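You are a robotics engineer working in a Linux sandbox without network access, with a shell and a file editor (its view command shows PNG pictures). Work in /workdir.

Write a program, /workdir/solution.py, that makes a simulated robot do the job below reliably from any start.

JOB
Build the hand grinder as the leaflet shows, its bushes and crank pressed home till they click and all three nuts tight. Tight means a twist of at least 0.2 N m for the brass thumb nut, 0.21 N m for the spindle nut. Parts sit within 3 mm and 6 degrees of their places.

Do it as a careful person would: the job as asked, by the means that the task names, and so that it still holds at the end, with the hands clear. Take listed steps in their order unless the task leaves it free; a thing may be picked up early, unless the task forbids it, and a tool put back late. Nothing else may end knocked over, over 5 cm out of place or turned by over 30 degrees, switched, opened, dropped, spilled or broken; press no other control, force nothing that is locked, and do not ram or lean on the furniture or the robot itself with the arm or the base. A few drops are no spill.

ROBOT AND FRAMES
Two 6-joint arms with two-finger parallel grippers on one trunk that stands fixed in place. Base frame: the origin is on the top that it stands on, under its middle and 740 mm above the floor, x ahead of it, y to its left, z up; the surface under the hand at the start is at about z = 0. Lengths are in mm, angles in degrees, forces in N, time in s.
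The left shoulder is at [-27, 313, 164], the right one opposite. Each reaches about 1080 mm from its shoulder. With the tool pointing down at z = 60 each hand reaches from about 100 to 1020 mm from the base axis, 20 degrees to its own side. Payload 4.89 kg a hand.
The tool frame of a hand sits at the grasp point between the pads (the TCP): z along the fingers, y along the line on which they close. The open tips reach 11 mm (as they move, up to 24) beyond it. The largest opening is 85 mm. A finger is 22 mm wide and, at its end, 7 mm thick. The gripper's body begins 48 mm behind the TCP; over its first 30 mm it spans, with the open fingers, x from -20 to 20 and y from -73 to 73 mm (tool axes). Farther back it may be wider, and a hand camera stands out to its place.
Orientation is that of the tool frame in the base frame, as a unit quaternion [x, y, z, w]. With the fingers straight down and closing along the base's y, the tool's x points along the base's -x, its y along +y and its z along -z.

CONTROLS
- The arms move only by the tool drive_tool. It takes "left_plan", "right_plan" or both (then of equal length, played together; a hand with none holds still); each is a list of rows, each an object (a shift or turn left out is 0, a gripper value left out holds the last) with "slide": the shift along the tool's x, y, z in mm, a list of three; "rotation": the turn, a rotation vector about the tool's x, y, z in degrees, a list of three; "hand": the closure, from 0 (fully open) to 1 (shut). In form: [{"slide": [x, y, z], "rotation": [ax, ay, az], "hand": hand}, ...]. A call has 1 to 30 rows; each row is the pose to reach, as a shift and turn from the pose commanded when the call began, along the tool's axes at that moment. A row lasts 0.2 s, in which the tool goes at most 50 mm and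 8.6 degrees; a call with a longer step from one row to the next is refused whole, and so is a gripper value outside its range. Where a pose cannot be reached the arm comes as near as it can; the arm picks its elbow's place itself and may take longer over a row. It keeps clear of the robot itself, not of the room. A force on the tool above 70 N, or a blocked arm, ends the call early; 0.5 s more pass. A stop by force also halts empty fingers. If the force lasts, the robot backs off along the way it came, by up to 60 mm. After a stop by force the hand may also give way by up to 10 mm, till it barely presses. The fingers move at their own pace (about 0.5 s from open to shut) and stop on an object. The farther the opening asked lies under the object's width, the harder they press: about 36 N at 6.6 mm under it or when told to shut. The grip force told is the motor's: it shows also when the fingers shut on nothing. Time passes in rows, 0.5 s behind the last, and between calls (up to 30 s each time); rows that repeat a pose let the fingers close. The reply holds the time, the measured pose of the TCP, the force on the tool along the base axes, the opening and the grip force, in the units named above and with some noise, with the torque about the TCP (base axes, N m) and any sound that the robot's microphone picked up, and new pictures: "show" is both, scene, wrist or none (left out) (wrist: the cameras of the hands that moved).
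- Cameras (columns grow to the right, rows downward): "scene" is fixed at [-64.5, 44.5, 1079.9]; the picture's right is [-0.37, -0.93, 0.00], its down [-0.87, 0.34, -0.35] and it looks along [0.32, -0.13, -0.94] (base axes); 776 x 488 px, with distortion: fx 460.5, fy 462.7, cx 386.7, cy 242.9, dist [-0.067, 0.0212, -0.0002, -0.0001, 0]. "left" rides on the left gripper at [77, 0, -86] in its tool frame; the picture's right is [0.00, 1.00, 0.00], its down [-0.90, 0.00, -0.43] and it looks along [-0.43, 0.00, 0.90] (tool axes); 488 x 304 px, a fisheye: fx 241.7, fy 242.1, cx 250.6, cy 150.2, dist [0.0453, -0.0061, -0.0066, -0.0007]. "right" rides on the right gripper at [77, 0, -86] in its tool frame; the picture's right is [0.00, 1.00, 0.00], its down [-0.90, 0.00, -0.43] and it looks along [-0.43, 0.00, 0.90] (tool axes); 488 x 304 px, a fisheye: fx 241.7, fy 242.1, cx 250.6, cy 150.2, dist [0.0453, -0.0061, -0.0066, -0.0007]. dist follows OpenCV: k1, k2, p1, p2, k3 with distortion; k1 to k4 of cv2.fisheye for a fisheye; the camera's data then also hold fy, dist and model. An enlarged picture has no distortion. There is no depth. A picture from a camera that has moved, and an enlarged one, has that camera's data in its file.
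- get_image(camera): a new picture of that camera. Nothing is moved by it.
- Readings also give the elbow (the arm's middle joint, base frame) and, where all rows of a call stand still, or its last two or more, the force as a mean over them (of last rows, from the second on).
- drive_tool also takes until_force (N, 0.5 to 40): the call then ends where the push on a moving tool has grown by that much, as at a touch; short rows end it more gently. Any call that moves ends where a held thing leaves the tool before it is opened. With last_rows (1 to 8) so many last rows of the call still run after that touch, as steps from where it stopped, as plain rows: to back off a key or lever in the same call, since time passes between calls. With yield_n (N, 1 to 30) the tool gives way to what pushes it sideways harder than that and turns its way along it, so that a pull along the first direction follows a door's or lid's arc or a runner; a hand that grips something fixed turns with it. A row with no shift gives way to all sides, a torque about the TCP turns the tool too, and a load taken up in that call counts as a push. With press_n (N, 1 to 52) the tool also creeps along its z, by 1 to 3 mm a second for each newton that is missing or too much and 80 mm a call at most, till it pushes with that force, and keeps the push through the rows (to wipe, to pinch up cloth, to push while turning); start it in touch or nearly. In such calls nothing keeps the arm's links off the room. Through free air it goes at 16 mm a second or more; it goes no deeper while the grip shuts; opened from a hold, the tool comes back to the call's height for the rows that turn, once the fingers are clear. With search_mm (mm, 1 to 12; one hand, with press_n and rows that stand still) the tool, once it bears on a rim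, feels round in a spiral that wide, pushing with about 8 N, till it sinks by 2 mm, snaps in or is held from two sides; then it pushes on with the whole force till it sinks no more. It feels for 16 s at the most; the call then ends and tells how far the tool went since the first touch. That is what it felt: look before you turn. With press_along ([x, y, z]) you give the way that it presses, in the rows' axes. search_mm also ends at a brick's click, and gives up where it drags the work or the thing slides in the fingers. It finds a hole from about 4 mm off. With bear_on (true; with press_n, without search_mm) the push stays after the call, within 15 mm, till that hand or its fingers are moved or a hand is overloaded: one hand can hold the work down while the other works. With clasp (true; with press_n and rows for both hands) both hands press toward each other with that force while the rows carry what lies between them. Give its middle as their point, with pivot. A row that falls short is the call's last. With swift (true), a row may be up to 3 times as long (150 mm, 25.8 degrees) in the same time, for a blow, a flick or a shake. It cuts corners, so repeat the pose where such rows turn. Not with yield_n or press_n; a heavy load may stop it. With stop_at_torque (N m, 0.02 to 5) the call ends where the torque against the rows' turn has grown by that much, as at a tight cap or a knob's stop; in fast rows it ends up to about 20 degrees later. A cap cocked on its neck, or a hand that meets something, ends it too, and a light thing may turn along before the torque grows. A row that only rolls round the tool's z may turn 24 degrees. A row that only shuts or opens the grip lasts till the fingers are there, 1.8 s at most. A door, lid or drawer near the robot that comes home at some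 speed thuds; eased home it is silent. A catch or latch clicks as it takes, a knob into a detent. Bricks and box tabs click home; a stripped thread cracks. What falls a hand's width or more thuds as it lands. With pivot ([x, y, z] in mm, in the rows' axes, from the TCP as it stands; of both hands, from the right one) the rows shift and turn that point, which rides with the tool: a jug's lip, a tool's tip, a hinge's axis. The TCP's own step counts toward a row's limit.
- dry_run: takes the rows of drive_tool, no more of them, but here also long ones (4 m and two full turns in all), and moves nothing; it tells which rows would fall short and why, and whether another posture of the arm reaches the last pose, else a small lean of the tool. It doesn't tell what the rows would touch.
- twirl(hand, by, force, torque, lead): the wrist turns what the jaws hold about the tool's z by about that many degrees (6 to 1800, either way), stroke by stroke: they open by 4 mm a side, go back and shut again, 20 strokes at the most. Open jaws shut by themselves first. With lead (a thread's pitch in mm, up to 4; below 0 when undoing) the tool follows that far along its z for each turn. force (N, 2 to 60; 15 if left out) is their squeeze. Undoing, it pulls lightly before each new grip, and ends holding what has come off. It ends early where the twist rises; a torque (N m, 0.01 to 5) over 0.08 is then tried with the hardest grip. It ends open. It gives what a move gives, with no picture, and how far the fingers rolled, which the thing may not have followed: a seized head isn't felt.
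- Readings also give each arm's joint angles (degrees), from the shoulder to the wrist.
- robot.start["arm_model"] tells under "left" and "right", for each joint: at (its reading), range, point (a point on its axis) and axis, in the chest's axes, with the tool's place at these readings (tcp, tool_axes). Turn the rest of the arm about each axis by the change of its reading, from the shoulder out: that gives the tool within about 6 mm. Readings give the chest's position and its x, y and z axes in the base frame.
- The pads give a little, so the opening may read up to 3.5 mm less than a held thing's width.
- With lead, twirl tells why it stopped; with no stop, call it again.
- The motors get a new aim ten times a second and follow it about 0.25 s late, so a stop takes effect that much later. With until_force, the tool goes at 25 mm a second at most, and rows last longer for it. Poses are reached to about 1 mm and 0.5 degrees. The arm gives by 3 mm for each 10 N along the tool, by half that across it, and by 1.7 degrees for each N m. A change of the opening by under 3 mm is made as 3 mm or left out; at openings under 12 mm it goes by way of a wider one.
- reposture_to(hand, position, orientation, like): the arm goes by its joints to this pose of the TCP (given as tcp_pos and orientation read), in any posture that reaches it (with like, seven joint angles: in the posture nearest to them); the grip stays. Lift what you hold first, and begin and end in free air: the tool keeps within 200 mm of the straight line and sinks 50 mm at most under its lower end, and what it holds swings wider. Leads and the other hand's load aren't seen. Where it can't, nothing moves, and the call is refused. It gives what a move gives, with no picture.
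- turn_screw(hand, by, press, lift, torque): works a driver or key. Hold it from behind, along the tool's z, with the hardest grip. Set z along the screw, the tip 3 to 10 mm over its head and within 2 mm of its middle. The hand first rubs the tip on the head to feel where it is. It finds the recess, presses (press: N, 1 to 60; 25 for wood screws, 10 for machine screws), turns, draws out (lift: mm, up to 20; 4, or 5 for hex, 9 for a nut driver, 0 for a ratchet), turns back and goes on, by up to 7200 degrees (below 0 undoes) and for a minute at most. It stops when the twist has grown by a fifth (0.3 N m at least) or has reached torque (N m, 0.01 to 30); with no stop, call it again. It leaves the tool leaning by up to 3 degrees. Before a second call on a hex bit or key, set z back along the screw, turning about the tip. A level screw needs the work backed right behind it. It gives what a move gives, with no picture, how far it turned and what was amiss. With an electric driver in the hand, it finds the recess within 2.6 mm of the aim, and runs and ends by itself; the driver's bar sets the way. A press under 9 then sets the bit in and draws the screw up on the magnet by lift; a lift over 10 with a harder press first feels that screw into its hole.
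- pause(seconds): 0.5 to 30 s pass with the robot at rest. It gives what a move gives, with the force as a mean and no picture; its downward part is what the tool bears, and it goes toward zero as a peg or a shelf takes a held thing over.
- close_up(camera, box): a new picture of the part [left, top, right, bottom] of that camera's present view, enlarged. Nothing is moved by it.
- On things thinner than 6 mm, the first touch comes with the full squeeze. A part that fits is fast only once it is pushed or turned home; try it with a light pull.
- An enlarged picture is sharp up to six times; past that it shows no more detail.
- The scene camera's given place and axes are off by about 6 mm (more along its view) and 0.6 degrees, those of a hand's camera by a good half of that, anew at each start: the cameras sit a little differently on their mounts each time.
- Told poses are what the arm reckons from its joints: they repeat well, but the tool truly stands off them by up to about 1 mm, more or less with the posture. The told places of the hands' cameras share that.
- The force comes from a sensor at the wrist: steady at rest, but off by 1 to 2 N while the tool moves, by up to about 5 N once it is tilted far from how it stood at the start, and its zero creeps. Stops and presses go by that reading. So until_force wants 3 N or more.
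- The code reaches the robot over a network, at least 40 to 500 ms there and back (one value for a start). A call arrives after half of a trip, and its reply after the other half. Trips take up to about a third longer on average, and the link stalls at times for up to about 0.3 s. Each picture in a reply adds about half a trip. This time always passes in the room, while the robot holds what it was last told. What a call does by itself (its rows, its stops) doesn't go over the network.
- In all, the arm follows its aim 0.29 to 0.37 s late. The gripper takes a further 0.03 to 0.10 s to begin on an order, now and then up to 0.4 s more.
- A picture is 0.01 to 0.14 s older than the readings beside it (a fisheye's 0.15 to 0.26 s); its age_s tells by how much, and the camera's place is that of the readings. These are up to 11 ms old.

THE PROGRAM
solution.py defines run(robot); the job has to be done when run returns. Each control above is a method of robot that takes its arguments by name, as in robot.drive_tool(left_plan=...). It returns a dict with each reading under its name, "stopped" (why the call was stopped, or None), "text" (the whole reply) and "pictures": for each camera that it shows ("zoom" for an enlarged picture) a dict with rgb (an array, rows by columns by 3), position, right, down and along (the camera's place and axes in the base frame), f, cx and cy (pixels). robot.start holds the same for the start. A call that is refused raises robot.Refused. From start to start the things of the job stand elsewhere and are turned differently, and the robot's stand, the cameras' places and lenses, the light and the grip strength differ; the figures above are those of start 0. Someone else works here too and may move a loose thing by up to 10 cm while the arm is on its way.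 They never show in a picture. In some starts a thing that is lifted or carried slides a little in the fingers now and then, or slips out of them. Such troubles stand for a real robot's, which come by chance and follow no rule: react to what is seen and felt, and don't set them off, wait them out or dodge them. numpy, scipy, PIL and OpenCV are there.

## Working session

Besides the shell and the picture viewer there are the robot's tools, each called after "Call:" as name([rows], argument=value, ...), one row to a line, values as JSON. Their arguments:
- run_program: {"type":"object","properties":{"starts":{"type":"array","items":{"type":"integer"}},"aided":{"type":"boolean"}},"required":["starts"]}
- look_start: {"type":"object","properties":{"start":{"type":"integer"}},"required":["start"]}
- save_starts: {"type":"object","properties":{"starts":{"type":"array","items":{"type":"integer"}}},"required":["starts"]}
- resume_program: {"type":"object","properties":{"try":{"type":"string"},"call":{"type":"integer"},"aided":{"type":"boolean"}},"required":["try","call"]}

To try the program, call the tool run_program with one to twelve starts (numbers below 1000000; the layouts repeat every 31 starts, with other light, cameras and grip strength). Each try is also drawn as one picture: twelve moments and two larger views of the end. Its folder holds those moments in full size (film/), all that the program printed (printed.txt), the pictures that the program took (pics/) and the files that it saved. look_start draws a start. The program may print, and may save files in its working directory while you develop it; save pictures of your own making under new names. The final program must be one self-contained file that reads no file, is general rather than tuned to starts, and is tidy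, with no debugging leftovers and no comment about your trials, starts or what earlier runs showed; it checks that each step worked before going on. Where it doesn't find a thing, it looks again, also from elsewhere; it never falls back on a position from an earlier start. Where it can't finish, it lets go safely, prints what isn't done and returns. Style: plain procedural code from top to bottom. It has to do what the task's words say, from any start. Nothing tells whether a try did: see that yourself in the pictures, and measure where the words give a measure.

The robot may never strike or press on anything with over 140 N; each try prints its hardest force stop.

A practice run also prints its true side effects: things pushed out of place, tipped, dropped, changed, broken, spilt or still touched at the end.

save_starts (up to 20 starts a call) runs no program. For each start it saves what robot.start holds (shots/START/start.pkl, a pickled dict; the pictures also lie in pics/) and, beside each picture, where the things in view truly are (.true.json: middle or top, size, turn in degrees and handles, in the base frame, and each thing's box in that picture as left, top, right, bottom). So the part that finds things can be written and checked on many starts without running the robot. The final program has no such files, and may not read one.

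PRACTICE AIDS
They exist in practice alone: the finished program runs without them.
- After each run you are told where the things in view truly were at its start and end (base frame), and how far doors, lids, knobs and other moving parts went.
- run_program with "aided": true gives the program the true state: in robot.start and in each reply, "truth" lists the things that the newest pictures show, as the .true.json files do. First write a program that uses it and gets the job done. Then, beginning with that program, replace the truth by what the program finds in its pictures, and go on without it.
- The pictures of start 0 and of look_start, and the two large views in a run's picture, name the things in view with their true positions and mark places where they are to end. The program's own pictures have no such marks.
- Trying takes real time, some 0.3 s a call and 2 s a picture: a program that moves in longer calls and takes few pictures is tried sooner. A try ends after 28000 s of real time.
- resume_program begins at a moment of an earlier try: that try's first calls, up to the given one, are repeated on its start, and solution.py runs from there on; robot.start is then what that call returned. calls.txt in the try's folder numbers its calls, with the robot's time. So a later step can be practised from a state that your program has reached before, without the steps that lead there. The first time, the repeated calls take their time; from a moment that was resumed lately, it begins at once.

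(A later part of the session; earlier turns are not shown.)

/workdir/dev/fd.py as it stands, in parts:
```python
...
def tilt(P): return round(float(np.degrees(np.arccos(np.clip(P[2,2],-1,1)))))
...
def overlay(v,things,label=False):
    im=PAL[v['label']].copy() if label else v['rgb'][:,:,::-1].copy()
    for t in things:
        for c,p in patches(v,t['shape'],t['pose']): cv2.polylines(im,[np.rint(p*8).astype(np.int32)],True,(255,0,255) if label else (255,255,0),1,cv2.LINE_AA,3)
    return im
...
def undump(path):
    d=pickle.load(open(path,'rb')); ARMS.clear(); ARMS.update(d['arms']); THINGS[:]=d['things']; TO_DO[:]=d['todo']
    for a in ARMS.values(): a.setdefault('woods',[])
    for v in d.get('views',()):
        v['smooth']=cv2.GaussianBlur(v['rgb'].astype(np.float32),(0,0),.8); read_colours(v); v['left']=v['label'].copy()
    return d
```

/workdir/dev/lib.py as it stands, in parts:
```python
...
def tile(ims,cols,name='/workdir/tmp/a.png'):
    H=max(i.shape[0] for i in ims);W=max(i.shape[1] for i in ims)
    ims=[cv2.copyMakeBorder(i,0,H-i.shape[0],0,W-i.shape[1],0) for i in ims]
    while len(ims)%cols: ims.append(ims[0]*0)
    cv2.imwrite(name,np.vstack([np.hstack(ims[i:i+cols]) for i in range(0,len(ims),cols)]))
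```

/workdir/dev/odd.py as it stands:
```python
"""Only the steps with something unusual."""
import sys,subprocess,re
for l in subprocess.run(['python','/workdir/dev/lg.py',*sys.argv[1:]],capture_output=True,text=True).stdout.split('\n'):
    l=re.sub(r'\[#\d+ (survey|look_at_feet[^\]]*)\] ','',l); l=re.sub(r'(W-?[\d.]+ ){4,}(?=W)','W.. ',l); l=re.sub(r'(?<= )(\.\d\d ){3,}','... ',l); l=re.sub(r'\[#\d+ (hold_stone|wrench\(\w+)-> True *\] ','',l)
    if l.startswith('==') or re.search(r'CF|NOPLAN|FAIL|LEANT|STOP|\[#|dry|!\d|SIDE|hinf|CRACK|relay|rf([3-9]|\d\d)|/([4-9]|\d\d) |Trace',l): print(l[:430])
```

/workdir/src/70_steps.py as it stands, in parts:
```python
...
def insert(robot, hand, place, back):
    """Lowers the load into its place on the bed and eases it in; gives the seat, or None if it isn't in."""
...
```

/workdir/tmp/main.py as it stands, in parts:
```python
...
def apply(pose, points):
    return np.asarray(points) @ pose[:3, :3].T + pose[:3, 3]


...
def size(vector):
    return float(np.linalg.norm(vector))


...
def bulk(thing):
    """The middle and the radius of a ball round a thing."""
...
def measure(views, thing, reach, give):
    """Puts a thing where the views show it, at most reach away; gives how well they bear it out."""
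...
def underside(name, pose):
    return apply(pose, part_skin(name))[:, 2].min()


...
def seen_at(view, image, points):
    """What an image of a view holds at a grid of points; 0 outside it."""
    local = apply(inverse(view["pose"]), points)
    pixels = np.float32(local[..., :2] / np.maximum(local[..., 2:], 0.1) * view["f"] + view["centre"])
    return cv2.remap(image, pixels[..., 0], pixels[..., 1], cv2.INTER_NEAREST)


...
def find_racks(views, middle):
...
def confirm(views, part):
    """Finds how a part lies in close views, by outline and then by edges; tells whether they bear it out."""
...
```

```bash
cd /workdir; python dev/odd.py 043_start8 043_start9 043_start10 043_start12 043_start14 043_start15 043_start16 043_start0
```

```text
== 043_start8
#90 146s bush : .85 CT.91 Lc69 .85 STOP#105(['stopped in row 4 (left hand): the held thing left the tool; the commanded pose is now th) [#105 DROP bush(151.4,97.3,23.7 t0.1 y0)s0.91 low 24 from bed 149] [#109 restock([151, 97, 35] 130 [bush])] [#116 recover -> None []] .86 CT.92 Lc69 .86 .84 rf1/1 s13.0 .83 .74 SIDE rf0/0 s1.9 ... h1.30 snap 
#199 345s bush : dry !1 .84 CT.87 Lc79p12 .89 .83 rf0/1 s14.4 .83 .76 SIDE rf1/0 s12.8 ... h2.19 snap 
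#336 565s pillar : .80 CT.76 Rc41 .90 STOP#352(['stopped in row 10 (right hand): the held thing left the tool; the commanded pose is now ) [#352 insert RAISED Slipped] [#352 DROP pillar(229.9,-91.8,26.4 t0.2 y20)s0.76 low 26 from bed 90] [#356 restock([230, -92, 54] 130 [pillar])] [#363 recover -> None [('spacer pillar', [262.0, -100.0, 9.0], 90)]] .81 !1 CT.81/t90.3 Lc137p50 ... SIDE rf1/2 s0.0 ... h-0.30 
#505 1034s thumb nut : dry .90 !1 CT.94 Lc53 .91 .86 rf0/1 s7.5 ... h7.45 ... h6.90 T T T ... h-0.19 ... h0.12 T! ... h0.90 
#567 1317s flange : .89 CT.74 Rc57 .80 STOP#587(['stopped in row 5 (right hand): the held thing left the tool; the commanded pose is now t) [#587 DROP flange(131.6,155.2,24.4 t0.0 y0)s0.74 low 24 from bed 204] [#591 restock([132, 155, 28] 130 [flange])] [#604 recover -> None [('spacer pillar', [169.0, 16.0, 43.0], 180), ('tool rest', [108.0, -91.0, 9.0], 84)]] .84 CT.72 Rc57 .81 .74 rf0/0 s0.3 ... h1.18 
#817 1926s tool rest : ... CT.68/t103.0 NOPLAN NOPLAN NOPLAN NOPLAN NOPLAN(relay) [#826 restock([643, 561, 13] 130)] ... CT.64/t101.1 NOPLAN NOPLAN NOPLAN NOPLAN NOPLAN(relay) [#841 restock([646, 560, 12] 130)] ... CT.66/t100.7 NOPLAN NOPLAN NOPLAN NOPLAN NOPLAN(relay) [#856 restock([645, 561, 13] 130)] ... CF.66/t101.0 <tool rest 642.6,520.2,20.5 #871> [#871 restock([259, -5, 0] 900 [tool rest])] dry dry !1 !1 ... CT.80/t83.7
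#989 2257s crank : dry !12 .36 !1 ... CT.64 Rc55 .64 .78 rf1/0 s-0.1 ... h1.75 snap 
== 043_start9
#146 246s bush : .87 CT.75 Rc77 .87 STOP#165(['stopped in row 4 (right hand): the held thing left the tool; the commanded pose is now t) [#165 DROP bush(257.8,279.3,23.7 t0.1 y0)s0.75 low 24 from bed 321] [#169 restock([258, 279, 35] 130 [bush])] [#183 recover -> None [('bronze bush', [271.0, 273.0, 10.0], 75)]] ... CT.96/t74.6 Lc135p50 ... SIDE rf0/1 s1.9 ... h1.44 snap 
#578 1476s flange : .77 CT.89 Rc116p25 .06 TAKEFAIL#588 ... CF0.17/t78.7 <flange 266.9,-314.7,18.3 #594> [#594 restock([252, -371, 4] 130)] ... CT.45 Rc181p25 .87 .83 rf0/0 s-0.1 ... h0.30 
#723 1890s tool rest : .87 CT.87 Rc42 .89 STOP#743(['stopped in row 7 (right hand): the held thing left the tool; the commanded pose is now t) [#743 insert RAISED Slipped] [#743 DROP tool rest(199.4,-212.5,21.9 t0.2 y39)s0.87 low 22 from bed 195] [#747 restock([199, -212, 64] 130 [tool rest])] [#757 recover -> None [('tool rest', [231.0, -233.0, 9.0], 84)]] .81 CT.90/t84.1 NOPLAN Lc172p90 Lc172p90(relay) .84 [#775 set_down(lef
== 043_start10
== 043_start12
#168 285s bush : .86 CT.91 Lc107p25 .15 TAKEFAIL#183 ... CF0.64/t73.4 <bush 192.2,413.5,8.0 #189> [#189 restock([231, 412, 11] 130)] .85 CT.91 Lc133p25 .90 .83 rf1/0 s2.5 ... h2.83 snap 
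#484 1066s flange : .80 CT.73 Rc53 .88 !2 .85 rf1/0 s0.0 ... h0.37 
== 043_start14
dry !1 
#123 211s bush : .83 CT.73 Rc74 .86 .85 rf0/1 s13.0 .84 .84 SIDE rf0/0 s1.8 ... h2.22 snap 
#176 292s bush : .82 CT.82 Rc75 .87 .87 rf0/2 s13.2 .88 .85 SIDE rf0/0 s1.8 ... h1.72 snap 
== 043_start15
!2 
#161 285s bush : .86 CT.91 Lc109p25 .91 .79 rf1/1 s13.6 .80 .86 SIDE rf1/1 s1.3 ... h4.97 snap 
== 043_start16
#174 291s bush : .85 CT.94 Lc83p12 .87 .83 rf0/1 s13.4 .83 .85 SIDE rf0/0 s2.0 ... h2.79 snap 
#281 449s pillar : [#281 restock([308, 34, 0] 900 [pillar])] ... CF.61 <pillar 442.0,-171.7,0.0 #375> ... CF.60 <pillar 441.9,-171.7,0.0 #375> [#375 restock([308, 34, 0] 900 [pillar])] ... CF.40/t93.0 <pillar 649.9,-439.3,13.1 #465> STOP#471(['stopped in row 2 (right hand): the force on the tool passed its limit at 74 N (the readi) .31 !1 ... CF.56 <pillar 447.8,-169.9,0.0 #475> ... CF.57 <pillar 448.2,-168.9,0.0 #475> ... CF.
== 043_start0
!1 
#157 289s bush : .83 CT.84 Rc79 .06 TAKEFAIL#173 ... CF1.50/t67.0 <bush 192.5,280.5,5.5 #183> [#183 restock([215, 286, 11] 130)] .87 CT.78 Lc74 .87 .81 rf1/1 s2.1 ... h2.27 snap 
#579 1364s flange : .79 CT.85 Rc161p38 ... SIDE rf1/1 s-0.1 ... h-1.84 
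#698 1823s tool rest : ... CT.64/t95.3 NOPLAN NOPLAN NOPLAN NOPLAN NOPLAN(relay) [#705 restock([594, 458, 11] 130)] ... CT.58/t80.6 NOPLAN Lc154p62 Lc154p62(relay) .50 TAKEFAIL#730 .83 CT.70 Rc45 .88 .77 rf0/0 s-0.2 ... h-0.21 
#760 1934s crank : ... CT.70 Rc54 .70 dry [#777 bring(right [(153.1,-20.0,97.9 t0.0 y142)] 40 27) -> None  cpu7  !1 travels failed, first r(121.8,4.4,183.5 t1] !1 [#777 insert -> None  cpu7] [#777 set_down(right 40 [48])] rf0/0 s-0.1 ... CT.72/t21.6 Lc58p12 .69 .78 rf1/1 s1.4 ... h1.07 snap 
```

```bash
cd /workdir; grep -n "survey ->\|look_at_feet ->\|take_stock" runs/043_start16/log.txt | cut -c1-1500 | head; sed -n '/^\[281 /,$p' runs/043_start16/log.txt | cut -c1-330 | head -70
```

```text
4:[8 7s] look_at_feet -> 4views stone(272.4,-314.4,-0.0 t0.0 y3)s0.88 drive gear(378.8,494.5,0.0 t0.0 y10)s0.70 thumb nut(252.5,237.9,0.0 t0.0 y10)s0.97 thumb nut(123.4,-312.8,0.0 t0.0 y10)s0.87 bush(149.2,272.8,0.0 t0.0 y0)s0.78 bush(88.4,93.2,0.0 t0.0 y10)s0.90 bush(247.0,314.8,0.0 t0.0 y-10)s0.80 tool rest(299.5,-219.9,-0.0 t0.0 y-35)s0.58 pinion(340.8,270.0,0.0 t0.0 y0)s0.91 flange(170.5,125.5,-0.0 t0.0 y5)s0.96 flange(182.8,-184.1,0.0 t0.0 y-2)s0.47 tool rest(123.5,362.6,4.4 t84.0 y-67)s0.42 cpu4 
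11:[100 147s]  take_stock(17views [308, 33, 0] 1300) -> [bridge(424.5,74.0,0.0 t0.0 y-82)s0.76 stone(272.2,-314.8,0.0 t0.0 y-10)s0.77 crank(445.7,-333.7,22.9 t141.0 y-83)s0.40 drive gear(377.7,495.7,0.0 t0.0 y-8)s0.74 thumb nut(252.0,244.2,0.0 t0.0 y2)s0.92 thumb nut(122.6,-312.8,0.0 t0.0 y2)s0.94 bush(151.0,278.7,-0.0 t0.0 y15)s0.91 bush(88.3,102.3,0.0 t0.0 y10)s0.89 bush(247.2,320.0,-0.0 t0.0 y3)s0.89 double gear(573.9,408.5,0.0 t0.0 y8)s0.94 double gear(654.6,-417.6,2.5 t32.0 y-127)s0.53 tool rest(299.8,-218.3,0.0 t0.0 y-30)s0.62 pinion(337.9,273.8,-0.0 t0.0 y-7)s0.78 flange(182.1,-183.7,0.0 t0.0 y12)s0.88 flange(171.1,135.3,-0.0 t0.0 y-3)s0.94 spindle nut(253.5,-122.4,0.0 t0.0 y10)s0.82 spindle nut(377.6,475.1,4.0 t0.0 y-10)s0.46]  cpu22 
12:[100 147s] survey -> None bed(308.1,33.4,0.0 t0.0 y-102)s0.81 unknown(0.0,0.0,0.0 t0.0 y0) wall(744.0,0.0,0.0 t0.0 y0) leaflet(576.1,109.5,132.0 t70.0 y3) leaflet(671.9,114.5,132.0 t70.0 y3) rack(400.0,320.0,0.0 t0.0 y87) rack(496.0,20.0,0.0 t0.0 y89) clutter(111.8,-1065.3,0.0 t0.0 y81) clutter(184.0,-1000.0,0.0 t0.0 y90) clutter(252.0,804.0,0.0 t0.0 y90) clutter(264.0,1064.0,0.0 t0.0 y90) clutter(400.0,-1000.0,0.0 t0.0 y90) clutter(398.4,1068.3,0.0 t0.0 y88) clutter(628.0,1064.0,0.0 t0.0 y90) clutter(602.1,-980.9,0.0 t0.0 y88) clutter(668.0,548.0,0.0 t0.0 y90) clutter(668.0,-416.0,0.0 t0.0 y90) cpu34 
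140:[369 573s]   take_stock(26views [308, 34, 0] 920 [pillar]) -> [pillar(445.8,-172.9,0.0 t0.0 y10)s0.46 crank(442.1,-371.0,22.9 t141.0 y85)s0.57 thumb nut(641.9,513.7,12.9 t90.0 y-168)s0.54 tool rest(647.5,-444.6,83.8 t180.0 y-23)s0.55 tool rest(624.9,544.6,6.8 t80.0 y43)s0.53 tool rest(658.6,-410.7,-0.0 t0.0 y85)s0.43]  cpu20 
153:[375 600s]   take_stock(2views [446, -173, 28] 45.73) -> [pillar(442.8,-170.3,-0.0 t0.0 y15)s0.61]   
167:[459 714s]   take_stock(25views [308, 34, 0] 920 [pillar]) -> [pillar(667.2,-390.7,8.6 t90.0 y-72)s0.70 pillar(448.2,-171.2,0.0 t0.0 y2)s0.48 pillar(446.1,-225.5,0.0 t0.0 y0)s0.41 crank(446.1,-374.5,22.9 t141.0 y103)s0.45 thumb nut(638.3,520.0,12.9 t90.0 y-155)s0.56 tool rest(646.8,-445.5,83.8 t180.0 y-25)s0.52 tool rest(653.2,512.5,83.8 t180.0 y95)s0.71 spindle nut(652.4,-399.1,14.9 t90.0 y125)s0.45]  cpu12 
185:[465 733s]   take_stock(2views [676, -417, 9] 45.73) -> []   
199:[475 746s]   take_stock(2views [448, -171, 28] 45.73) -> [pillar(447.0,-169.9,-0.0 t0.0 y3)s0.59]   
222:[481 753s]   take_stock(2views [446, -225, 28] 45.73) -> [pillar(443.3,-226.7,-0.0 t0.0 y5)s0.60]   
[281 449s]   height_over(left double gear(308.7,34.4,20.9 t0.3 y-57)s0.92 (0.0,0.0,20.2 t0.0 y45)) -> 0.53 true[308.0, 33.0, 54.0] tilt0 yaw-174.0 z[20.0, 88.0]  
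[281 449s] mount -> None  cpu8 
[281 449s] mount(pillar [92 0 14.40]) 
[281 449s]  restock([308, 34, 0] 900 [pillar]) 
[369 573s]   watch(638pts 380) -> 26views  cpu10 
[369 573s]   take_stock(26views [308, 34, 0] 920 [pillar]) -> [pillar(445.8,-172.9,0.0 t0.0 y10)s0.46 crank(442.1,-371.0,22.9 t141.0 y85)s0.57 thumb nut(641.9,513.7,12.9 t90.0 y-168)s0.54 tool rest(647.5,-444.6,83.8 t180.0 y-23)s0.55 tool rest(624.9,544.6,6.8 t80.0 y43)s0.53 tool rest(658.6,-410.7,-0.0 t0.0 y85)s0.43]  cpu20 
[369 573s]  restock -> [pillar(445.8,-172.9,0.0 t0.0 y10)s0.46 crank(442.1,-371.0,22.9 t141.0 y85)s0.57 thumb nut(641.9,513.7,12.9 t90.0 y-168)s0.54 tool rest(647.5,-444.6,83.8 t180.0 y-23)s0.55 tool rest(624.9,544.6,6.8 t80.0 y43)s0.53 tool rest(658.6,-410.7,-0.0 t0.0 y85)s0.43]  cpu30 
[369 573s]  inspect(pillar(445.8,-172.9,0.0 t0.0 y10)s0.46) 
[375 600s]    measure(2views pillar(442.2,-169.3,0.0 t0.0 y0)s0.46 2 [6]) -> 0.27 (441.7,-171.5,0.0 t0.0 y0)  
[375 600s]    measure(2views pillar(424.3,-130.7,12.7 t90.3 y119)s0.46 0 [6]) -> 0.34 (424.4,-130.5,12.9 t90.6 y118)  
[375 600s]    measure(2views pillar(421.6,-133.1,1.8 t68.5 y-51)s0.46 0 [6]) -> 0.33 (421.5,-133.2,1.7 t68.2 y-51)  
[375 600s]    measure(2views pillar(443.4,-170.5,0.0 t0.0 y10)s0.46 2 [6]) -> 0.29 (442.0,-171.7,0.0 t0.0 y10)  
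[375 600s]    measure(2views pillar(443.4,-170.5,0.0 t0.0 y0)s0.46 2 [6]) -> 0.27 (442.0,-171.7,0.0 t0.0 y0)  
[375 600s]    measure(2views pillar(421.0,-131.8,12.3 t90.6 y122)s0.46 0 [6]) -> 0.32 (420.9,-131.7,12.2 t90.8 y122)  
[375 600s]    measure(2views pillar(421.5,-133.4,0.9 t67.6 y-40)s0.46 0 [6]) -> 0.31 (421.6,-133.3,0.8 t67.4 y-40)  
[375 600s]    measure(2views pillar(427.1,-129.4,13.2 t89.9 y-55)s0.46 0 [6]) -> 0.29 (427.0,-129.5,13.7 t90.6 y112)  
[375 600s]    measure(2views pillar(427.5,-130.2,1.4 t69.4 y-51)s0.46 0 [6]) -> 0.34 (427.6,-130.6,1.7 t68.9 y-52)  
[375 600s]   confirm(2views pillar(445.8,-172.9,0.0 t0.0 y10)s0.46) -> False pillar(442.0,-171.7,0.0 t0.0 y10)s0.61 true[447.0, -173.0, 50.0] tilt0 yaw-91.0 z[22.0, 78.0]  
[375 600s]   take_stock(2views [446, -173, 28] 45.73) -> [pillar(442.8,-170.3,-0.0 t0.0 y15)s0.61]   
[375 600s]    measure(2views pillar(442.8,-170.3,0.0 t0.0 y0)s0.61 2 [6]) -> 0.27 (441.8,-171.6,0.0 t0.0 y0)  
[375 600s]    measure(2views pillar(450.0,-179.8,11.7 t89.7 y119)s0.61 0 [6]) -> 0.35 (450.0,-179.9,11.7 t89.5 y118)  
[375 600s]    measure(2views pillar(449.1,-178.4,23.3 t114.2 y-46)s0.61 0 [6]) -> 0.34 (449.3,-178.3,24.0 t114.9 y-46)  
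[375 600s]    measure(2views pillar(442.8,-170.3,0.0 t0.0 y15)s0.61 2 [6]) -> 0.27 (441.9,-171.7,0.0 t0.0 y15)  
[375 600s]    measure(2views pillar(442.8,-170.3,0.0 t0.0 y0)s0.61 2 [6]) -> 0.27 (441.8,-171.6,0.0 t0.0 y0)  
[375 600s]    measure(2views pillar(450.5,-179.5,11.9 t89.4 y122)s0.61 0 [6]) -> 0.33 (450.6,-179.5,11.8 t89.0 y122)  
[375 600s]    measure(2views pillar(449.1,-177.2,22.7 t112.6 y-51)s0.61 0 [6]) -> 0.34 (449.1,-177.1,23.0 t113.0 y-51)  
[375 600s]    measure(2views pillar(449.4,-180.7,12.9 t89.7 y113)s0.61 0 [6]) -> 0.31 (450.0,-180.8,13.5 t89.5 y114)  
[375 600s]    measure(2views pillar(447.7,-178.7,21.0 t110.5 y-49)s0.61 0 [6]) -> 0.34 (448.4,-178.4,21.3 t110.7 y-49)  
[375 600s]   confirm(2views pillar(442.8,-170.3,-0.0 t0.0 y15)s0.61) -> False pillar(441.9,-171.7,0.0 t0.0 y15)s0.60 true[447.0, -173.0, 50.0] tilt0 yaw-91.0 z[22.0, 78.0]  
[375 600s]  inspect -> None  cpu3 
[375 600s]  restock([308, 34, 0] 900 [pillar]) 
[459 714s]   watch(638pts 380) -> 25views  cpu10 
[459 714s]   take_stock(25views [308, 34, 0] 920 [pillar]) -> [pillar(667.2,-390.7,8.6 t90.0 y-72)s0.70 pillar(448.2,-171.2,0.0 t0.0 y2)s0.48 pillar(446.1,-225.5,0.0 t0.0 y0)s0.41 crank(446.1,-374.5,22.9 t141.0 y103)s0.45 thumb nut(638.3,520.0,12.9 t90.0 y-155)s0.56 tool rest(646.8,-445.5,83.8 t180.0 y-25)s0.52 tool rest(653.2,5
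[459 714s]  restock -> [pillar(667.2,-390.7,8.6 t90.0 y-72)s0.70 pillar(448.2,-171.2,0.0 t0.0 y2)s0.48 pillar(446.1,-225.5,0.0 t0.0 y0)s0.41 crank(446.1,-374.5,22.9 t141.0 y103)s0.45 thumb nut(638.3,520.0,12.9 t90.0 y-155)s0.56 tool rest(646.8,-445.5,83.8 t180.0 y-25)s0.52 tool rest(653.2,512.5,83.8 t180.0 y95)s0.71 spindle nut(
[459 714s]  inspect(pillar(667.2,-390.7,8.6 t90.0 y-72)s0.70) 
[465 733s]    measure(2views pillar(650.3,-439.2,11.9 t90.2 y-118)s0.70 0 [6]) -> 0.38 (650.4,-439.2,12.7 t90.2 y-118)  
[465 733s]    measure(2views pillar(649.6,-439.5,12.4 t92.5 y-138)s0.70 0 [6]) -> 0.38 (649.9,-439.3,13.1 t93.0 y-136)  
[465 733s]    measure(2views pillar(666.8,-408.3,0.0 t0.0 y0)s0.70 2 [6]) -> 0.31 (666.8,-409.0,0.0 t0.0 y-0)  
[465 733s]    measure(2views pillar(670.5,-387.3,6.0 t90.0 y-113)s0.70 0 [6]) -> 0.34 (670.6,-387.3,6.0 t90.2 y92)  
[465 733s]    measure(2views pillar(672.5,-388.3,16.6 t108.2 y120)s0.70 0 [6]) -> 0.30 (672.5,-388.3,16.7 t108.2 y120)  
[465 733s]    measure(2views pillar(665.6,-407.1,0.0 t0.0 y0)s0.70 2 [6]) -> 0.27 (664.3,-406.0,-0.0 t0.0 y-0)  
[465 733s]    measure(2views pillar(651.7,-439.8,12.8 t91.1 y-121)s0.70 0 [6]) -> 0.38 (651.4,-439.7,13.2 t90.8 y-123)  
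[465 733s]    measure(2views pillar(650.2,-441.7,15.2 t95.0 y-125)s0.70 0 [6]) -> 0.35 (649.8,-441.4,15.8 t95.6 y-125)  
[465 733s]    measure(2views pillar(665.9,-389.0,6.8 t88.9 y-74)s0.70 0 [6]) -> 0.31 (666.0,-388.9,6.4 t88.3 y-76)  
[465 733s]    measure(2views pillar(668.5,-389.5,18.9 t110.8 y123)s0.70 0 [6]) -> 0.30 (668.6,-389.5,18.6 t110.2 y123)  
[465 733s]    measure(2views pillar(647.1,-436.8,11.1 t91.1 y-126)s0.70 0 [6]) -> 0.35 (647.1,-436.9,11.3 t91.4 y-126)  
[465 733s]    measure(2views pillar(647.0,-436.4,11.4 t90.7 y-172)s0.70 0 [6]) -> 0.36 (647.1,-436.4,11.6 t91.1 y-160)  
[465 733s]    measure(2views pillar(672.6,-387.3,5.5 t89.6 y-93)s0.70 0 [6]) -> 0.35 (672.1,-387.5,4.9 t88.8 y-93)  
[465 733s]    measure(2views pillar(677.2,-388.1,15.4 t99.7 y129)s0.70 0 [6]) -> 0.35 (677.5,-388.2,15.2 t99.6 y129)  
[465 733s]   confirm(2views pillar(667.2,-390.7,8.6 t90.0 y-72)s0.70) -> False pillar(649.9,-439.3,13.1 t93.0 y-136)s0.40 true[446.0, -228.0, 50.0] tilt0 yaw-91.0 z[22.0, 78.0]  
[465 733s]   take_stock(2views [676, -417, 9] 45.73) -> []   
[465 733s]  inspect -> None   
[465 733s]  inspect(pillar(448.2,-171.2,0.0 t0.0 y2)s0.48) 
[471 742s]    drive_tool right {} p=[451.6, -278.4, 61.4] F=[-0.4, -3.8, 0.0] T=[0.45, -0.09, -0.04] gap=0.0 ['stopped in row 2 (right hand): the force on the tool passed its limit at 74 N (the readings are from after the stop); the commanded pose is now the measured one'] 
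[475 746s]    measure(2views pillar(446.4,-167.6,0.0 t0.0 y0)s0.48 2 [6]) -> 0.31 (448.4,-167.7,0.0 t0.0 y-0)   !1 travels failed, first r(448.2,-275.8,51.9 t125.5 y90)
[475 746s]    measure(2views pillar(425.9,-129.7,12.9 t90.5 y116)s0.48 0 [6]) -> 0.31 (426.0,-129.6,12.9 t90.8 y116)  
[475 746s]    measure(2views pillar(425.4,-128.9,13.8 t99.0 y90)s0.48 0 [6]) -> 0.30 (425.4,-128.9,13.8 t99.0 y90)  
[475 746s]    measure(2views pillar(447.0,-170.0,0.0 t0.0 y2)s0.48 2 [6]) -> 0.30 (448.2,-169.0,0.0 t0.0 y2)  
[475 746s]    measure(2views pillar(446.4,-170.0,0.0 t0.0 y0)s0.48 2 [6]) -> 0.32 (447.8,-169.9,0.0 t0.0 y-0)  
[475 746s]    measure(2views pillar(420.0,-133.4,14.6 t91.0 y126)s0.48 0 [6]) -> 0.38 (419.9,-133.5,14.7 t90.9 y126)  
[475 746s]    measure(2views pillar(420.0,-133.0,15.2 t98.4 y95)s0.48 0 [6]) -> 0.32 (420.0,-133.0,15.2 t98.5 y96)  
[475 746s]    measure(2views pillar(425.7,-129.1,9.5 t88.3 y-62)s0.48 0 [6]) -> 0.31 (425.8,-129.3,9.9 t88.7 y-62)  
[475 746s]    measure(2views pillar(425.7,-128.8,15.1 t99.8 y88)s0.48 0 [6]) -> 0.30 (425.6,-129.0,15.7 t100.7 y90)  
[475 746s]   confirm(2views pillar(448.2,-171.2,0.0 t0.0 y2)s0.48) -> False pillar(447.8,-169.9,0.0 t0.0 y-0)s0.56 true[447.0, -173.0, 50.0] tilt0 yaw-91.0 z[22.0, 78.0]  
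[475 746s]   take_stock(2views [448, -171, 28] 45.73) -> [pillar(447.0,-169.9,-0.0 t0.0 y3)s0.59]   
[475 746s]    measure(2views pillar(447.0,-169.9,0.0 t0.0 y0)s0.59 2 [6]) -> 0.30 (448.3,-168.6,0.0 t0.0 y0)  
[475 746s]    measure(2views pillar(426.0,-129.8,12.0 t89.9 y-75)s0.59 0 [6]) -> 0.30 (426.2,-129.9,13.0 t90.5 y117)  
[475 746s]    measure(2views pillar(425.4,-129.0,5.6 t82.5 y-65)s0.59 0 [6]) -> 0.33 (425.5,-129.0,6.1 t82.8 y-65)  
[475 746s]    measure(2views pillar(447.0,-169.9,0.0 t0.0 y3)s0.59 2 [6]) -> 0.31 (448.2,-168.9,0.0 t0.0 y3)  
[475 746s]    measure(2views pillar(447.0,-169.9,0.0 t0.0 y0)s0.59 2 [6]) -> 0.30 (448.3,-168.6,0.0 t0.0 y0)  
```

View /workdir/runs/043_start16/film.png

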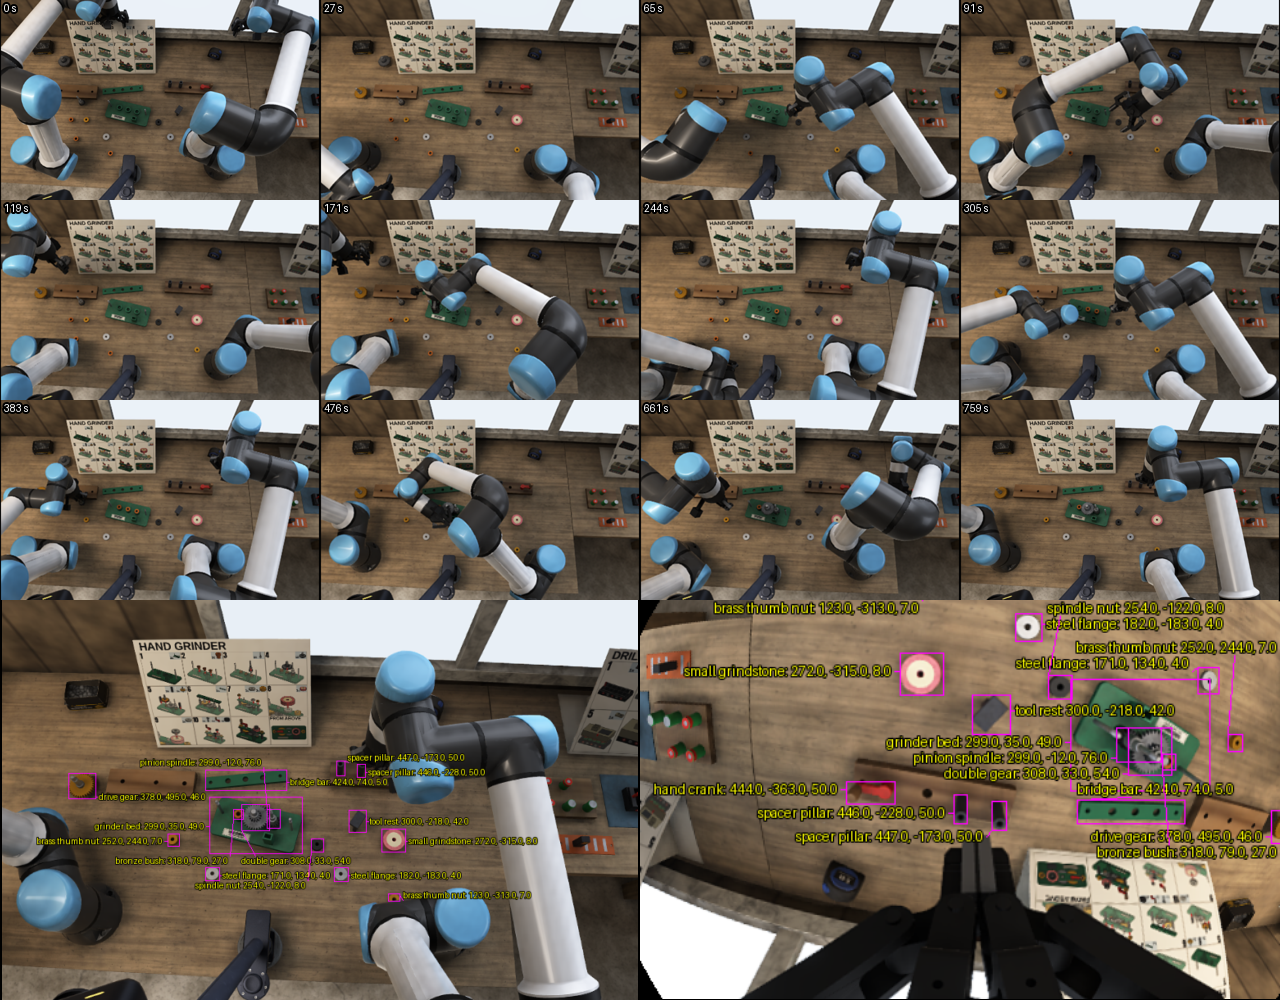

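```bash
cd /workdir; cat tmp/t14.py; ls runs/*/s[0-9]*.pkl | wc -l; ls runs/043_start16/s*.pkl; du -sh runs; df -h . | tail -1
```

```text
import sys; sys.path.insert(0,'dev'); sys.path.insert(0,'tmp')
from fd import *
import glob,re,t8
for f in sys.argv[1:]:
    if not f.endswith('pkl'): f=min(glob.glob(f'runs/{f}/s[0-9]*.pkl'),key=lambda f:int(re.findall(r's(\d+)\.pkl',f)[0]))
    d=undump(f); V=d['views']; m=d['middle']
    unexplained(V,[])
    wood, other = votes(V, BENCH)
    behind = (np.abs(BENCH[..., 1] - m[1]) < 550) & (BENCH[..., 0] > 400)
    covered = np.where(other > 2 * wood, 1, -np.sign(wood)) * behind
    score, pose = best_rectangle(covered, (97, 210), np.arange(-30, 30.1, 1.5))
    print(f,m[:2].round(),'leaf',round(score,2),pose[:2,3],round(heading(pose[:2,0])),'racks',[(r['pose'][:2,3].tolist(),round(heading(r['pose'][:2,0]))) for r in find_racks(V,m[1])],[(t['name'][:8],t['centre'],t['yaw']) for t in d['truth'] if t['name'] not in NAMES and any(w in t['name'] for w in('rack','leaf','block','stand','card'))][:5])
cv2.imwrite('tmp/a.png',cv2.resize(np.uint8(covered*120+128),None,fx=2,fy=2))
174
runs/043_start16/s100.pkl
runs/043_start16/s369.pkl
runs/043_start16/s375.pkl
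runs/043_start16/s459.pkl
runs/043_start16/s465.pkl
runs/043_start16/s475.pkl
runs/043_start16/s481.pkl
6.4G	runs
/dev/vda        252G  7.9G   74G  10% /
```

```bash
cd /workdir; cat > tmp/t20.py <<'E'
import sys; sys.path.insert(0,'dev')
from fd import *
import glob,re
ims=[]
for r in sys.argv[1:]:
    f=min(glob.glob(f'runs/{r}/s[0-9]*.pkl'),key=lambda f:int(re.findall(r's(\d+)\.pkl',f)[0]))
    d=undump(f); V=d['views']; m=d['middle']
    top = BENCH + (0, 0, RACK_TOP)
    plain = [np.isin(seen_at(view, view["label"], top), (1, 2, 3)) for view in V]
    red = sum(seen_at(view, view["redness"], top) * seen for view, seen in zip(V, plain)) / (sum(plain) + 0.5)
    rgb=sum(seen_at(view, view["smooth"], top) * (seen_at(view, view["label"], top)>0)[...,None] for view in V)/(sum((seen_at(view, view["label"], top)>0) for view in V)+1e-6)[...,None]
    a=cv2.cvtColor(np.uint8(np.clip(red*1200+100,0,255)),cv2.COLOR_GRAY2BGR); b=np.uint8(np.clip(rgb[...,::-1]*1.3,0,255))
    for rk in find_racks(V,m[1]):
        pts=apply(rk['pose'],[(124,35,0),(124,-35,0),(-124,-35,0),(-124,35,0)])
        px=np.c_[(pts[:,1]+1400)/CELL,(pts[:,0]+120)/CELL]
        cv2.polylines(a,[np.int32(px)],True,(0,0,255),1)
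    ims+= [a[40:230,130:570],b[40:230,130:570]]
tile([cv2.resize(i,None,fx=1.5,fy=1.5) for i in ims],2)
E
python tmp/t20.py 043_start16 043_start8 043_start0 043_start15
```

```text
(no output)
```

View /workdir/tmp/a.png

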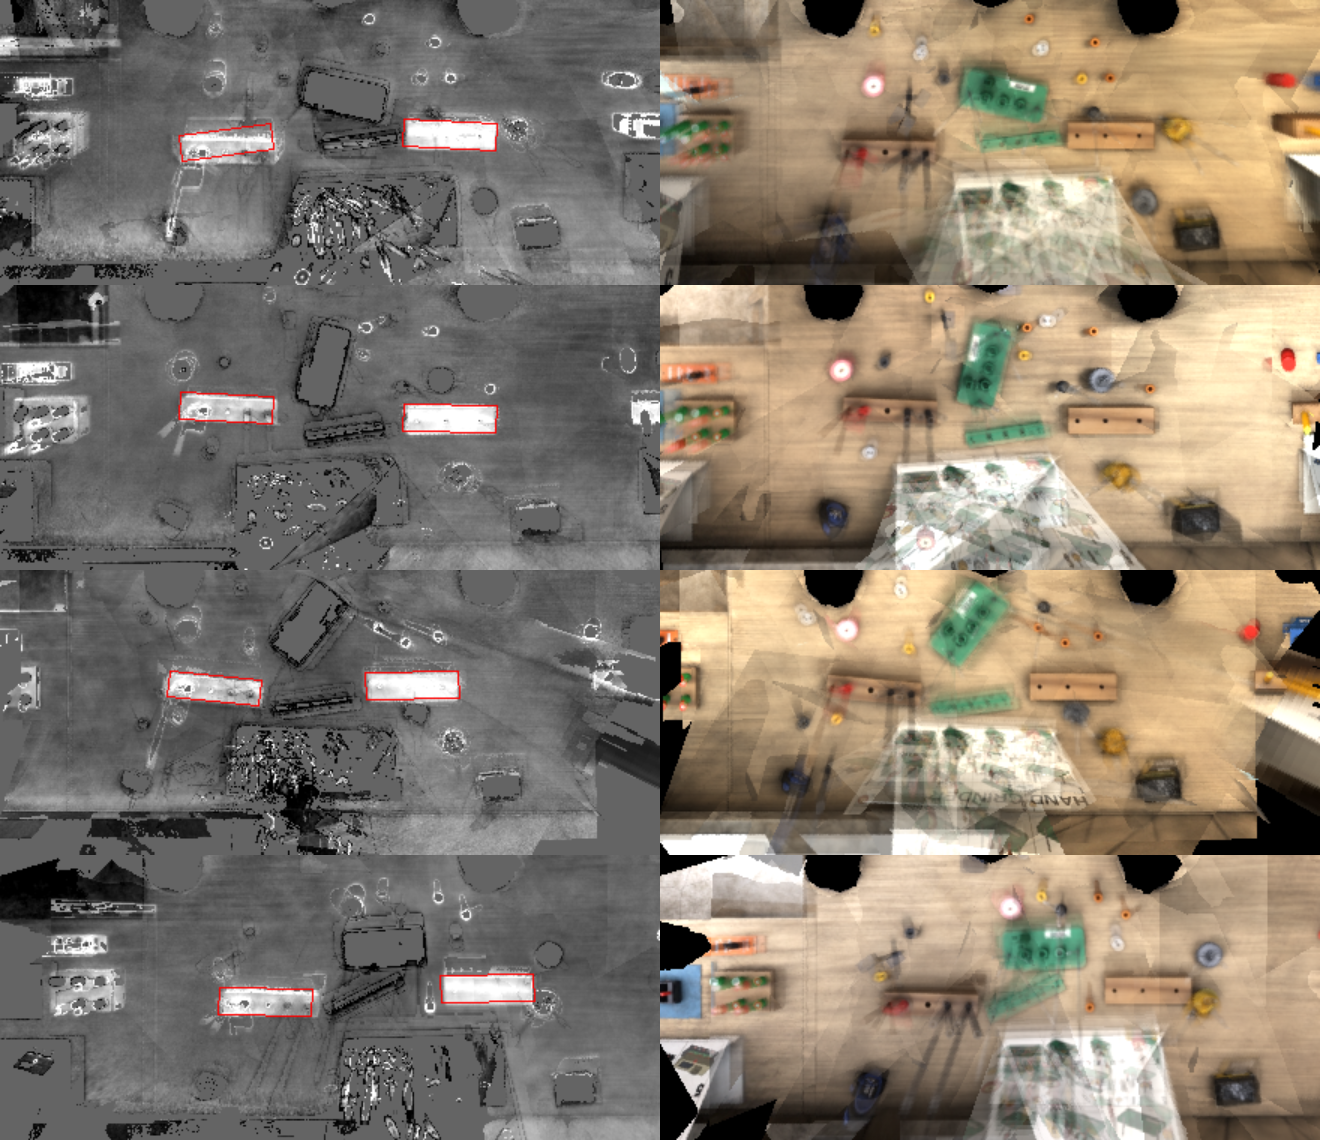

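```bash
cd /workdir; grep -n "tool rest" runs/043_start8/log.txt | grep -v "measure(" | cut -c1-420 | head -40; sed -n '/^\[336 /,/^\[41[0-9] /p' runs/043_start8/log.txt | grep -v "measure(" | cut -c1-260 | head -50
```

```text
11:[90 146s]  take_stock(15views [259, -4, 0] 1300) -> [bridge(443.1,43.4,0.0 t0.0 y-82)s0.87 stone(268.4,-398.9,-0.0 t0.0 y5)s0.81 crank(370.1,-338.3,24.0 t0.0 y-93)s0.75 drive gear(539.6,340.3,0.0 t0.0 y-10)s0.74 thumb nut(72.8,-161.9,-0.0 t0.0 y-5)s0.94 thumb nut(227.1,94.0,0.0 t0.0 y-12)s0.98 bush(152.6,97.4,0.0 t0.0 y0)s0.92 bush(315.7,425.6,-0.0 t0.0 y3)s0.97 bush(161.3,275.6,-0.0 t0.0 y5)s0.94 double gear(293.
369:[604 1387s]  recover -> None [('spacer pillar', [169.0, 16.0, 43.0], 180), ('tool rest', [108.0, -91.0, 9.0], 84)]  
487:[817 1926s] mount(tool rest [46 -44 14.60]) 
488:[817 1926s]  inspect(tool rest(668.7,521.4,4.4 t84.0 y-167)s0.65) 
503:[826 1947s]   confirm(2views tool rest(668.7,521.4,4.4 t84.0 y-167)s0.65) -> True tool rest(639.9,520.2,22.7 t103.0 y173)s0.68 true[108.0, -91.0, 9.0] tilt84 yaw-153.0 z[-8.0, 25.0]  
504:[826 1947s]  inspect -> tool rest(639.9,520.2,22.7 t103.0 y173)s0.68   
505:[826 1947s]  plan_move(tool rest(639.9,520.2,22.7 t103.0 y173)s0.68 [(293.8,-58.6,14.5 t0.0 y-13) (293.8,-58.6,14.5 t0.0 y167)] 59 []) -> None   
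506:[826 1947s]   plan_move(tool rest(639.9,520.2,22.7 t103.0 y173)s0.68 [48] 30 [] 0) -> None   
507:[826 1947s]   plan_move(tool rest(639.9,520.2,22.7 t103.0 y173)s0.68 [48] 30 [] 7) -> None   
508:[826 1947s]   plan_move(tool rest(639.9,520.2,22.7 t103.0 y173)s0.68 [48] 30 [] 7) -> None   
509:[826 1947s]  plan_relay(tool rest(639.9,520.2,22.7 t103.0 y173)s0.68 []) -> None   
513:[833 1966s]  inspect(tool rest(639.9,520.2,22.7 t103.0 y173)s0.68) 
528:[841 1982s]   confirm(2views tool rest(639.9,520.2,22.7 t103.0 y173)s0.68) -> True tool rest(642.9,518.9,20.3 t101.1 y175)s0.64 true[108.0, -91.0, 9.0] tilt84 yaw-153.0 z[-8.0, 25.0]  
529:[841 1982s]  inspect -> tool rest(642.9,518.9,20.3 t101.1 y175)s0.64   
530:[841 1982s]  plan_move(tool rest(642.9,518.9,20.3 t101.1 y175)s0.64 [(293.8,-58.6,14.5 t0.0 y-13) (293.8,-58.6,14.5 t0.0 y167)] 59 []) -> None   
531:[841 1982s]   plan_move(tool rest(642.9,518.9,20.3 t101.1 y175)s0.64 [48] 30 [] 0) -> None   
532:[841 1982s]   plan_move(tool rest(642.9,518.9,20.3 t101.1 y175)s0.64 [48] 30 [] 7) -> None   
533:[841 1982s]   plan_move(tool rest(642.9,518.9,20.3 t101.1 y175)s0.64 [48] 30 [] 7) -> None   
534:[841 1982s]  plan_relay(tool rest(642.9,518.9,20.3 t101.1 y175)s0.64 []) -> None   
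538:[848 1999s]  inspect(tool rest(642.9,518.9,20.3 t101.1 y175)s0.64) 
553:[856 2015s]   confirm(2views tool rest(642.9,518.9,20.3 t101.1 y175)s0.64) -> True tool rest(642.5,520.1,20.5 t100.7 y176)s0.66 true[108.0, -91.0, 9.0] tilt84 yaw-153.0 z[-8.0, 25.0]  
554:[856 2015s]  inspect -> tool rest(642.5,520.1,20.5 t100.7 y176)s0.66   
555:[856 2015s]  plan_move(tool rest(642.5,520.1,20.5 t100.7 y176)s0.66 [(293.8,-58.6,14.5 t0.0 y-13) (293.8,-58.6,14.5 t0.0 y167)] 59 []) -> None   
556:[856 2015s]   plan_move(tool rest(642.5,520.1,20.5 t100.7 y176)s0.66 [48] 30 [] 0) -> None   
557:[856 2015s]   plan_move(tool rest(642.5,520.1,20.5 t100.7 y176)s0.66 [48] 30 [] 7) -> None   
558:[856 2015s]   plan_move(tool rest(642.5,520.1,20.5 t100.7 y176)s0.66 [48] 30 [] 7) -> None   
559:[856 2015s]  plan_relay(tool rest(642.5,520.1,20.5 t100.7 y176)s0.66 []) -> None   
563:[863 2033s]  inspect(tool rest(642.5,520.1,20.5 t100.7 y176)s0.66) 
578:[871 2049s]   confirm(2views tool rest(642.5,520.1,20.5 t100.7 y176)s0.66) -> False tool rest(642.6,520.2,20.5 t101.0 y176)s0.66 true[108.0, -91.0, 9.0] tilt84 yaw-153.0 z[-8.0, 25.0]  
581:[871 2049s]  restock([259, -5, 0] 900 [tool rest]) 
585:[956 2188s]   take_stock(23views [259, -5, 0] 920 [tool rest]) -> [tool rest(674.8,-379.1,6.8 t80.0 y-120)s0.64 tool rest(126.6,-128.0,4.4 t84.0 y-153)s0.84]  cpu6 
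586:[956 2188s]  restock -> [tool rest(674.8,-379.1,6.8 t80.0 y-120)s0.64 tool rest(126.6,-128.0,4.4 t84.0 y-153)s0.84]  cpu15 
587:[956 2188s]  inspect(tool rest(126.6,-128.0,4.4 t84.0 y-153)s0.84) 
595:[964 2209s]   confirm(2views tool rest(126.6,-128.0,4.4 t84.0 y-153)s0.84) -> True tool rest(126.7,-127.9,3.9 t83.7 y-153)s0.80 true[108.0, -91.0, 9.0] tilt84 yaw-153.0 z[-8.0, 25.0]  
596:[964 2209s]  inspect -> tool rest(126.7,-127.9,3.9 t83.7 y-153)s0.80   
597:[964 2209s]  plan_move(tool rest(126.7,-127.9,3.9 t83.7 y-153)s0.80 [(293.8,-58.6,14.5 t0.0 y-13) (293.8,-58.6,14.5 t0.0 y167)] 59 []) -> plan[left c179 w40 b40 pitch90 tool(90.5,-56.0,30.6 t173.7 y117)]   
599:[975 2233s]  take(tool rest(126.7,-127.9,3.9 t83.7 y-153)s0.80 plan[left c179 w40 b40 pitch90 tool(90.5,-56.0,30.6 t173.7 y117)]) -> True gap 40.0  
611:[989 2257s]   height_over(left tool rest(293.5,-58.6,15.2 t0.2 y167)s0.80 (46.0,-44.0,14.6 t0.0 y180)) -> 0.48 true[293.0, -59.0, 57.0] tilt0 yaw167.0 z[15.0, 99.0]  
[336 565s]   height_over(right pillar(348.4,-26.4,14.9 t0.3 y32)s0.74 (92.0,0.0,14.4 t0.0 y45)) -> 0.28 true[348.0, -27.0, 43.0] tilt0 yaw-60.0 z[15.0, 71.0]  
[336 565s] mount -> None  cpu12 
[336 565s] mount(pillar [-92 0 14.40]) 
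[336 565s]  inspect(pillar(376.2,-168.0,22.0 t0.0 y8)s0.68) 
[342 574s]   confirm(2views pillar(376.2,-168.0,22.0 t0.0 y8)s0.68) -> True pillar(377.9,-166.8,21.9 t0.0 y0)s0.76 true[378.0, -167.0, 50.0] tilt0 yaw-92.0 z[22.0, 78.0]  
[342 574s]  inspect -> pillar(377.9,-166.8,21.9 t0.0 y0)s0.76   
[342 574s]  plan_move(pillar(377.9,-166.8,21.9 t0.0 y0)s0.76 [24] 95 []) -> plan[right c41 w18 b48 pitch0 tool(377.9,-166.8,76.3 t180.0 y-155)]  cpu6 
[349 593s]  take(pillar(377.9,-166.8,21.9 t0.0 y0)s0.76 plan[right c41 w18 b48 pitch0 tool(377.9,-166.8,76.3 t180.0 y-155)]) -> True gap 18.1  
[350 594s]  insert(right [-92 0 14.40] 48) 
[352 600s]    drive_tool right {} p=[229.3, -91.9, 81.6] F=[0.0, -0.5, -0.2] T=[0.07, -0.02, -0.02] gap=0.0 ['stopped in row 10 (right hand): the held thing left the tool; the commanded pose is now the measured one'] 
[352 600s]  insert RAISED Slipped  
[352 600s]  recover(right [24] 25) 
[352 600s]  DROP pillar(229.9,-91.8,26.4 t0.2 y20)s0.76 low 26 from bed 90 
[356 606s]   restock([230, -92, 54] 130 [pillar]) 
[362 614s]    take_stock(2views [230, -92, 54] 150 [pillar]) -> [pillar(103.6,-107.2,8.6 t90.0 y145)s0.72 pillar(277.9,-123.0,8.6 t90.0 y125)s0.86]   
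[362 614s]   restock -> [pillar(103.6,-107.2,8.6 t90.0 y145)s0.72 pillar(277.9,-123.0,8.6 t90.0 y125)s0.86]   
[363 614s]  recover -> None [('spacer pillar', [262.0, -100.0, 9.0], 90)]  
[363 614s]  inspect(pillar(277.9,-123.0,8.6 t90.0 y125)s0.86) 
[372 634s]   confirm(2views pillar(277.9,-123.0,8.6 t90.0 y125)s0.86) -> True pillar(246.1,-76.7,8.8 t90.3 y127)s0.81 true[262.0, -100.0, 9.0] tilt90 yaw-144.0 z[-2.0, 20.0]  
[372 634s]  inspect -> pillar(246.1,-76.7,8.8 t90.3 y127)s0.81  cpu4 
[372 634s]  plan_move(pillar(246.1,-76.7,8.8 t90.3 y127)s0.81 [24] 95 []) -> plan[left c137 w18 b40 pitch50 tool(278.2,-120.4,26.8 t139.7 y126)]  cpu10 
[379 657s]  take(pillar(246.1,-76.7,8.8 t90.3 y127)s0.81 plan[left c137 w18 b40 pitch50 tool(278.2,-120.4,26.8 t139.7 y126)]) -> True gap 17.8  
[380 659s]  insert(left [-92 0 14.40] 40) 
[390 690s]   look_from_side(left) -> 1views   
[392 690s]   refit_load(left 1views) -> True moved [-0.8 -0.2  1.1] turned [ 0.1 -1.6 -0.7] gap 17.8 (167.7,12.5,109.6 t1.5 y-133) true[169.0, 13.0, 138.0] tilt180 yaw60.0 z[110.0, 166.0]  
[395 698s]    drive_tool left {'until_force': 8} p=[180.9, 26.9, 69.2] F=[1.8, -0.9, 5.8] T=[0.4, -0.15, -0.16] gap=17.8 ["stopped in row 6 (left hand): the force on the tool changed by as much as was asked; the commanded pose now lies on the row's line, as fa
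[395 698s]   sink(left (181.0,27.4,69.1 t131.6 y46) 8) -> 0.06   
[395 698s]  insert -> (-92.0,0.0,14.4 t0.0 y-120)  cpu6 
[399 702s]   height_over(left pillar(168.6,13.7,14.7 t0.3 y-133)s0.81 (-92.0,0.0,14.4 t0.0 y-120)) -> -0.30 true[169.0, 14.0, 43.0] tilt180 yaw60.0 z[15.0, 71.0]  
[399 702s] mount -> None  cpu32 
[399 702s] mount(drive gear [-46 0 20.20]) 
[399 702s]  inspect(drive gear(539.6,340.3,0.0 t0.0 y-10)s0.74) 
[406 712s]   confirm(2views drive gear(539.6,340.3,0.0 t0.0 y-10)s0.74) -> True drive gear(538.9,340.1,0.1 t0.0 y-10)s0.69 true[539.0, 340.0, 46.0] tilt0 yaw-54.0 z[0.0, 92.0]  
[406 712s]  inspect -> drive gear(538.9,340.1,0.1 t0.0 y-10)s0.69   
[406 712s]  plan_move(drive gear(538.9,340.1,0.1 t0.0 y-10)s0.69 [24] 29 []) -> plan[left c32 w14 b64 pitch0 tool(538.9,340.1,75.6 t180.0 y-168)]   
```

```bash
cd /workdir; cat > tmp/t21.py <<'E'
import sys; sys.path.insert(0,'dev')
from fd import *
ims=[]
for f in sys.argv[1:]:
    d=undump('runs/'+f+'.pkl'); p=d['thing']; V=d['views']
    part=[x for x in THINGS if x['name']==p['name'] and size(x['pose']-p['pose'])<1e-6][0]
    ok=confirm(V,part); print(f,ok,part['name'],round(part['sure'],2),round(measure(V,dict(part),0,(.1,.1,.1,.01,.01,.01)),2),tilt(part['pose']),round(underside(part['name'],part['pose']),1),[(t['name'],round(t.get('sure',0),2)) for t in THINGS if size((bulk(t)[0]-bulk(part)[0])[:2])<120])
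    for v in V[:2]:
        ims.append(cv2.resize(overlay(v,[part]),(330,330))); ims.append(cv2.resize(overlay({**v,'label':v['left']},[part],True),(330,330)))
tile(ims,4)
E
python tmp/t21.py 043_start8/i826 043_start0/i705 043_start0/i720 038_start2/i228; ls runs/043_start0/i7*
```

```text
043_start8/i826 True tool rest 0.68 0.46 103 -10.1 [('tool rest', np.float64(0.68)), ('clutter', 0)]
043_start0/i705 True tool rest 0.64 0.49 95 -7.5 [('tool rest', np.float64(0.64)), ('double gear', np.float64(0.59)), ('clutter', 0), ('clutter', 0)]
runs/043_start0/i705.pkl
runs/043_start0/i722.pkl
runs/043_start0/i739.pkl
runs/043_start0/i767.pkl
runs/043_start0/i793.pklTraceback (most recent call last):
  File "/workdir/tmp/t21.py", line 5, in <module>
    d=undump('runs/'+f+'.pkl'); p=d['thing']; V=d['views']
  File "/workdir/dev/fd.py", line 34, in undump
    d=pickle.load(open(path,'rb')); ARMS.clear(); ARMS.update(d['arms']); THINGS[:]=d['things']; TO_DO[:]=d['todo']
                  ~~~~^^^^^^^^^^^
FileNotFoundError: [Errno 2] No such file or directory: 'runs/043_start0/i720.pkl'
```

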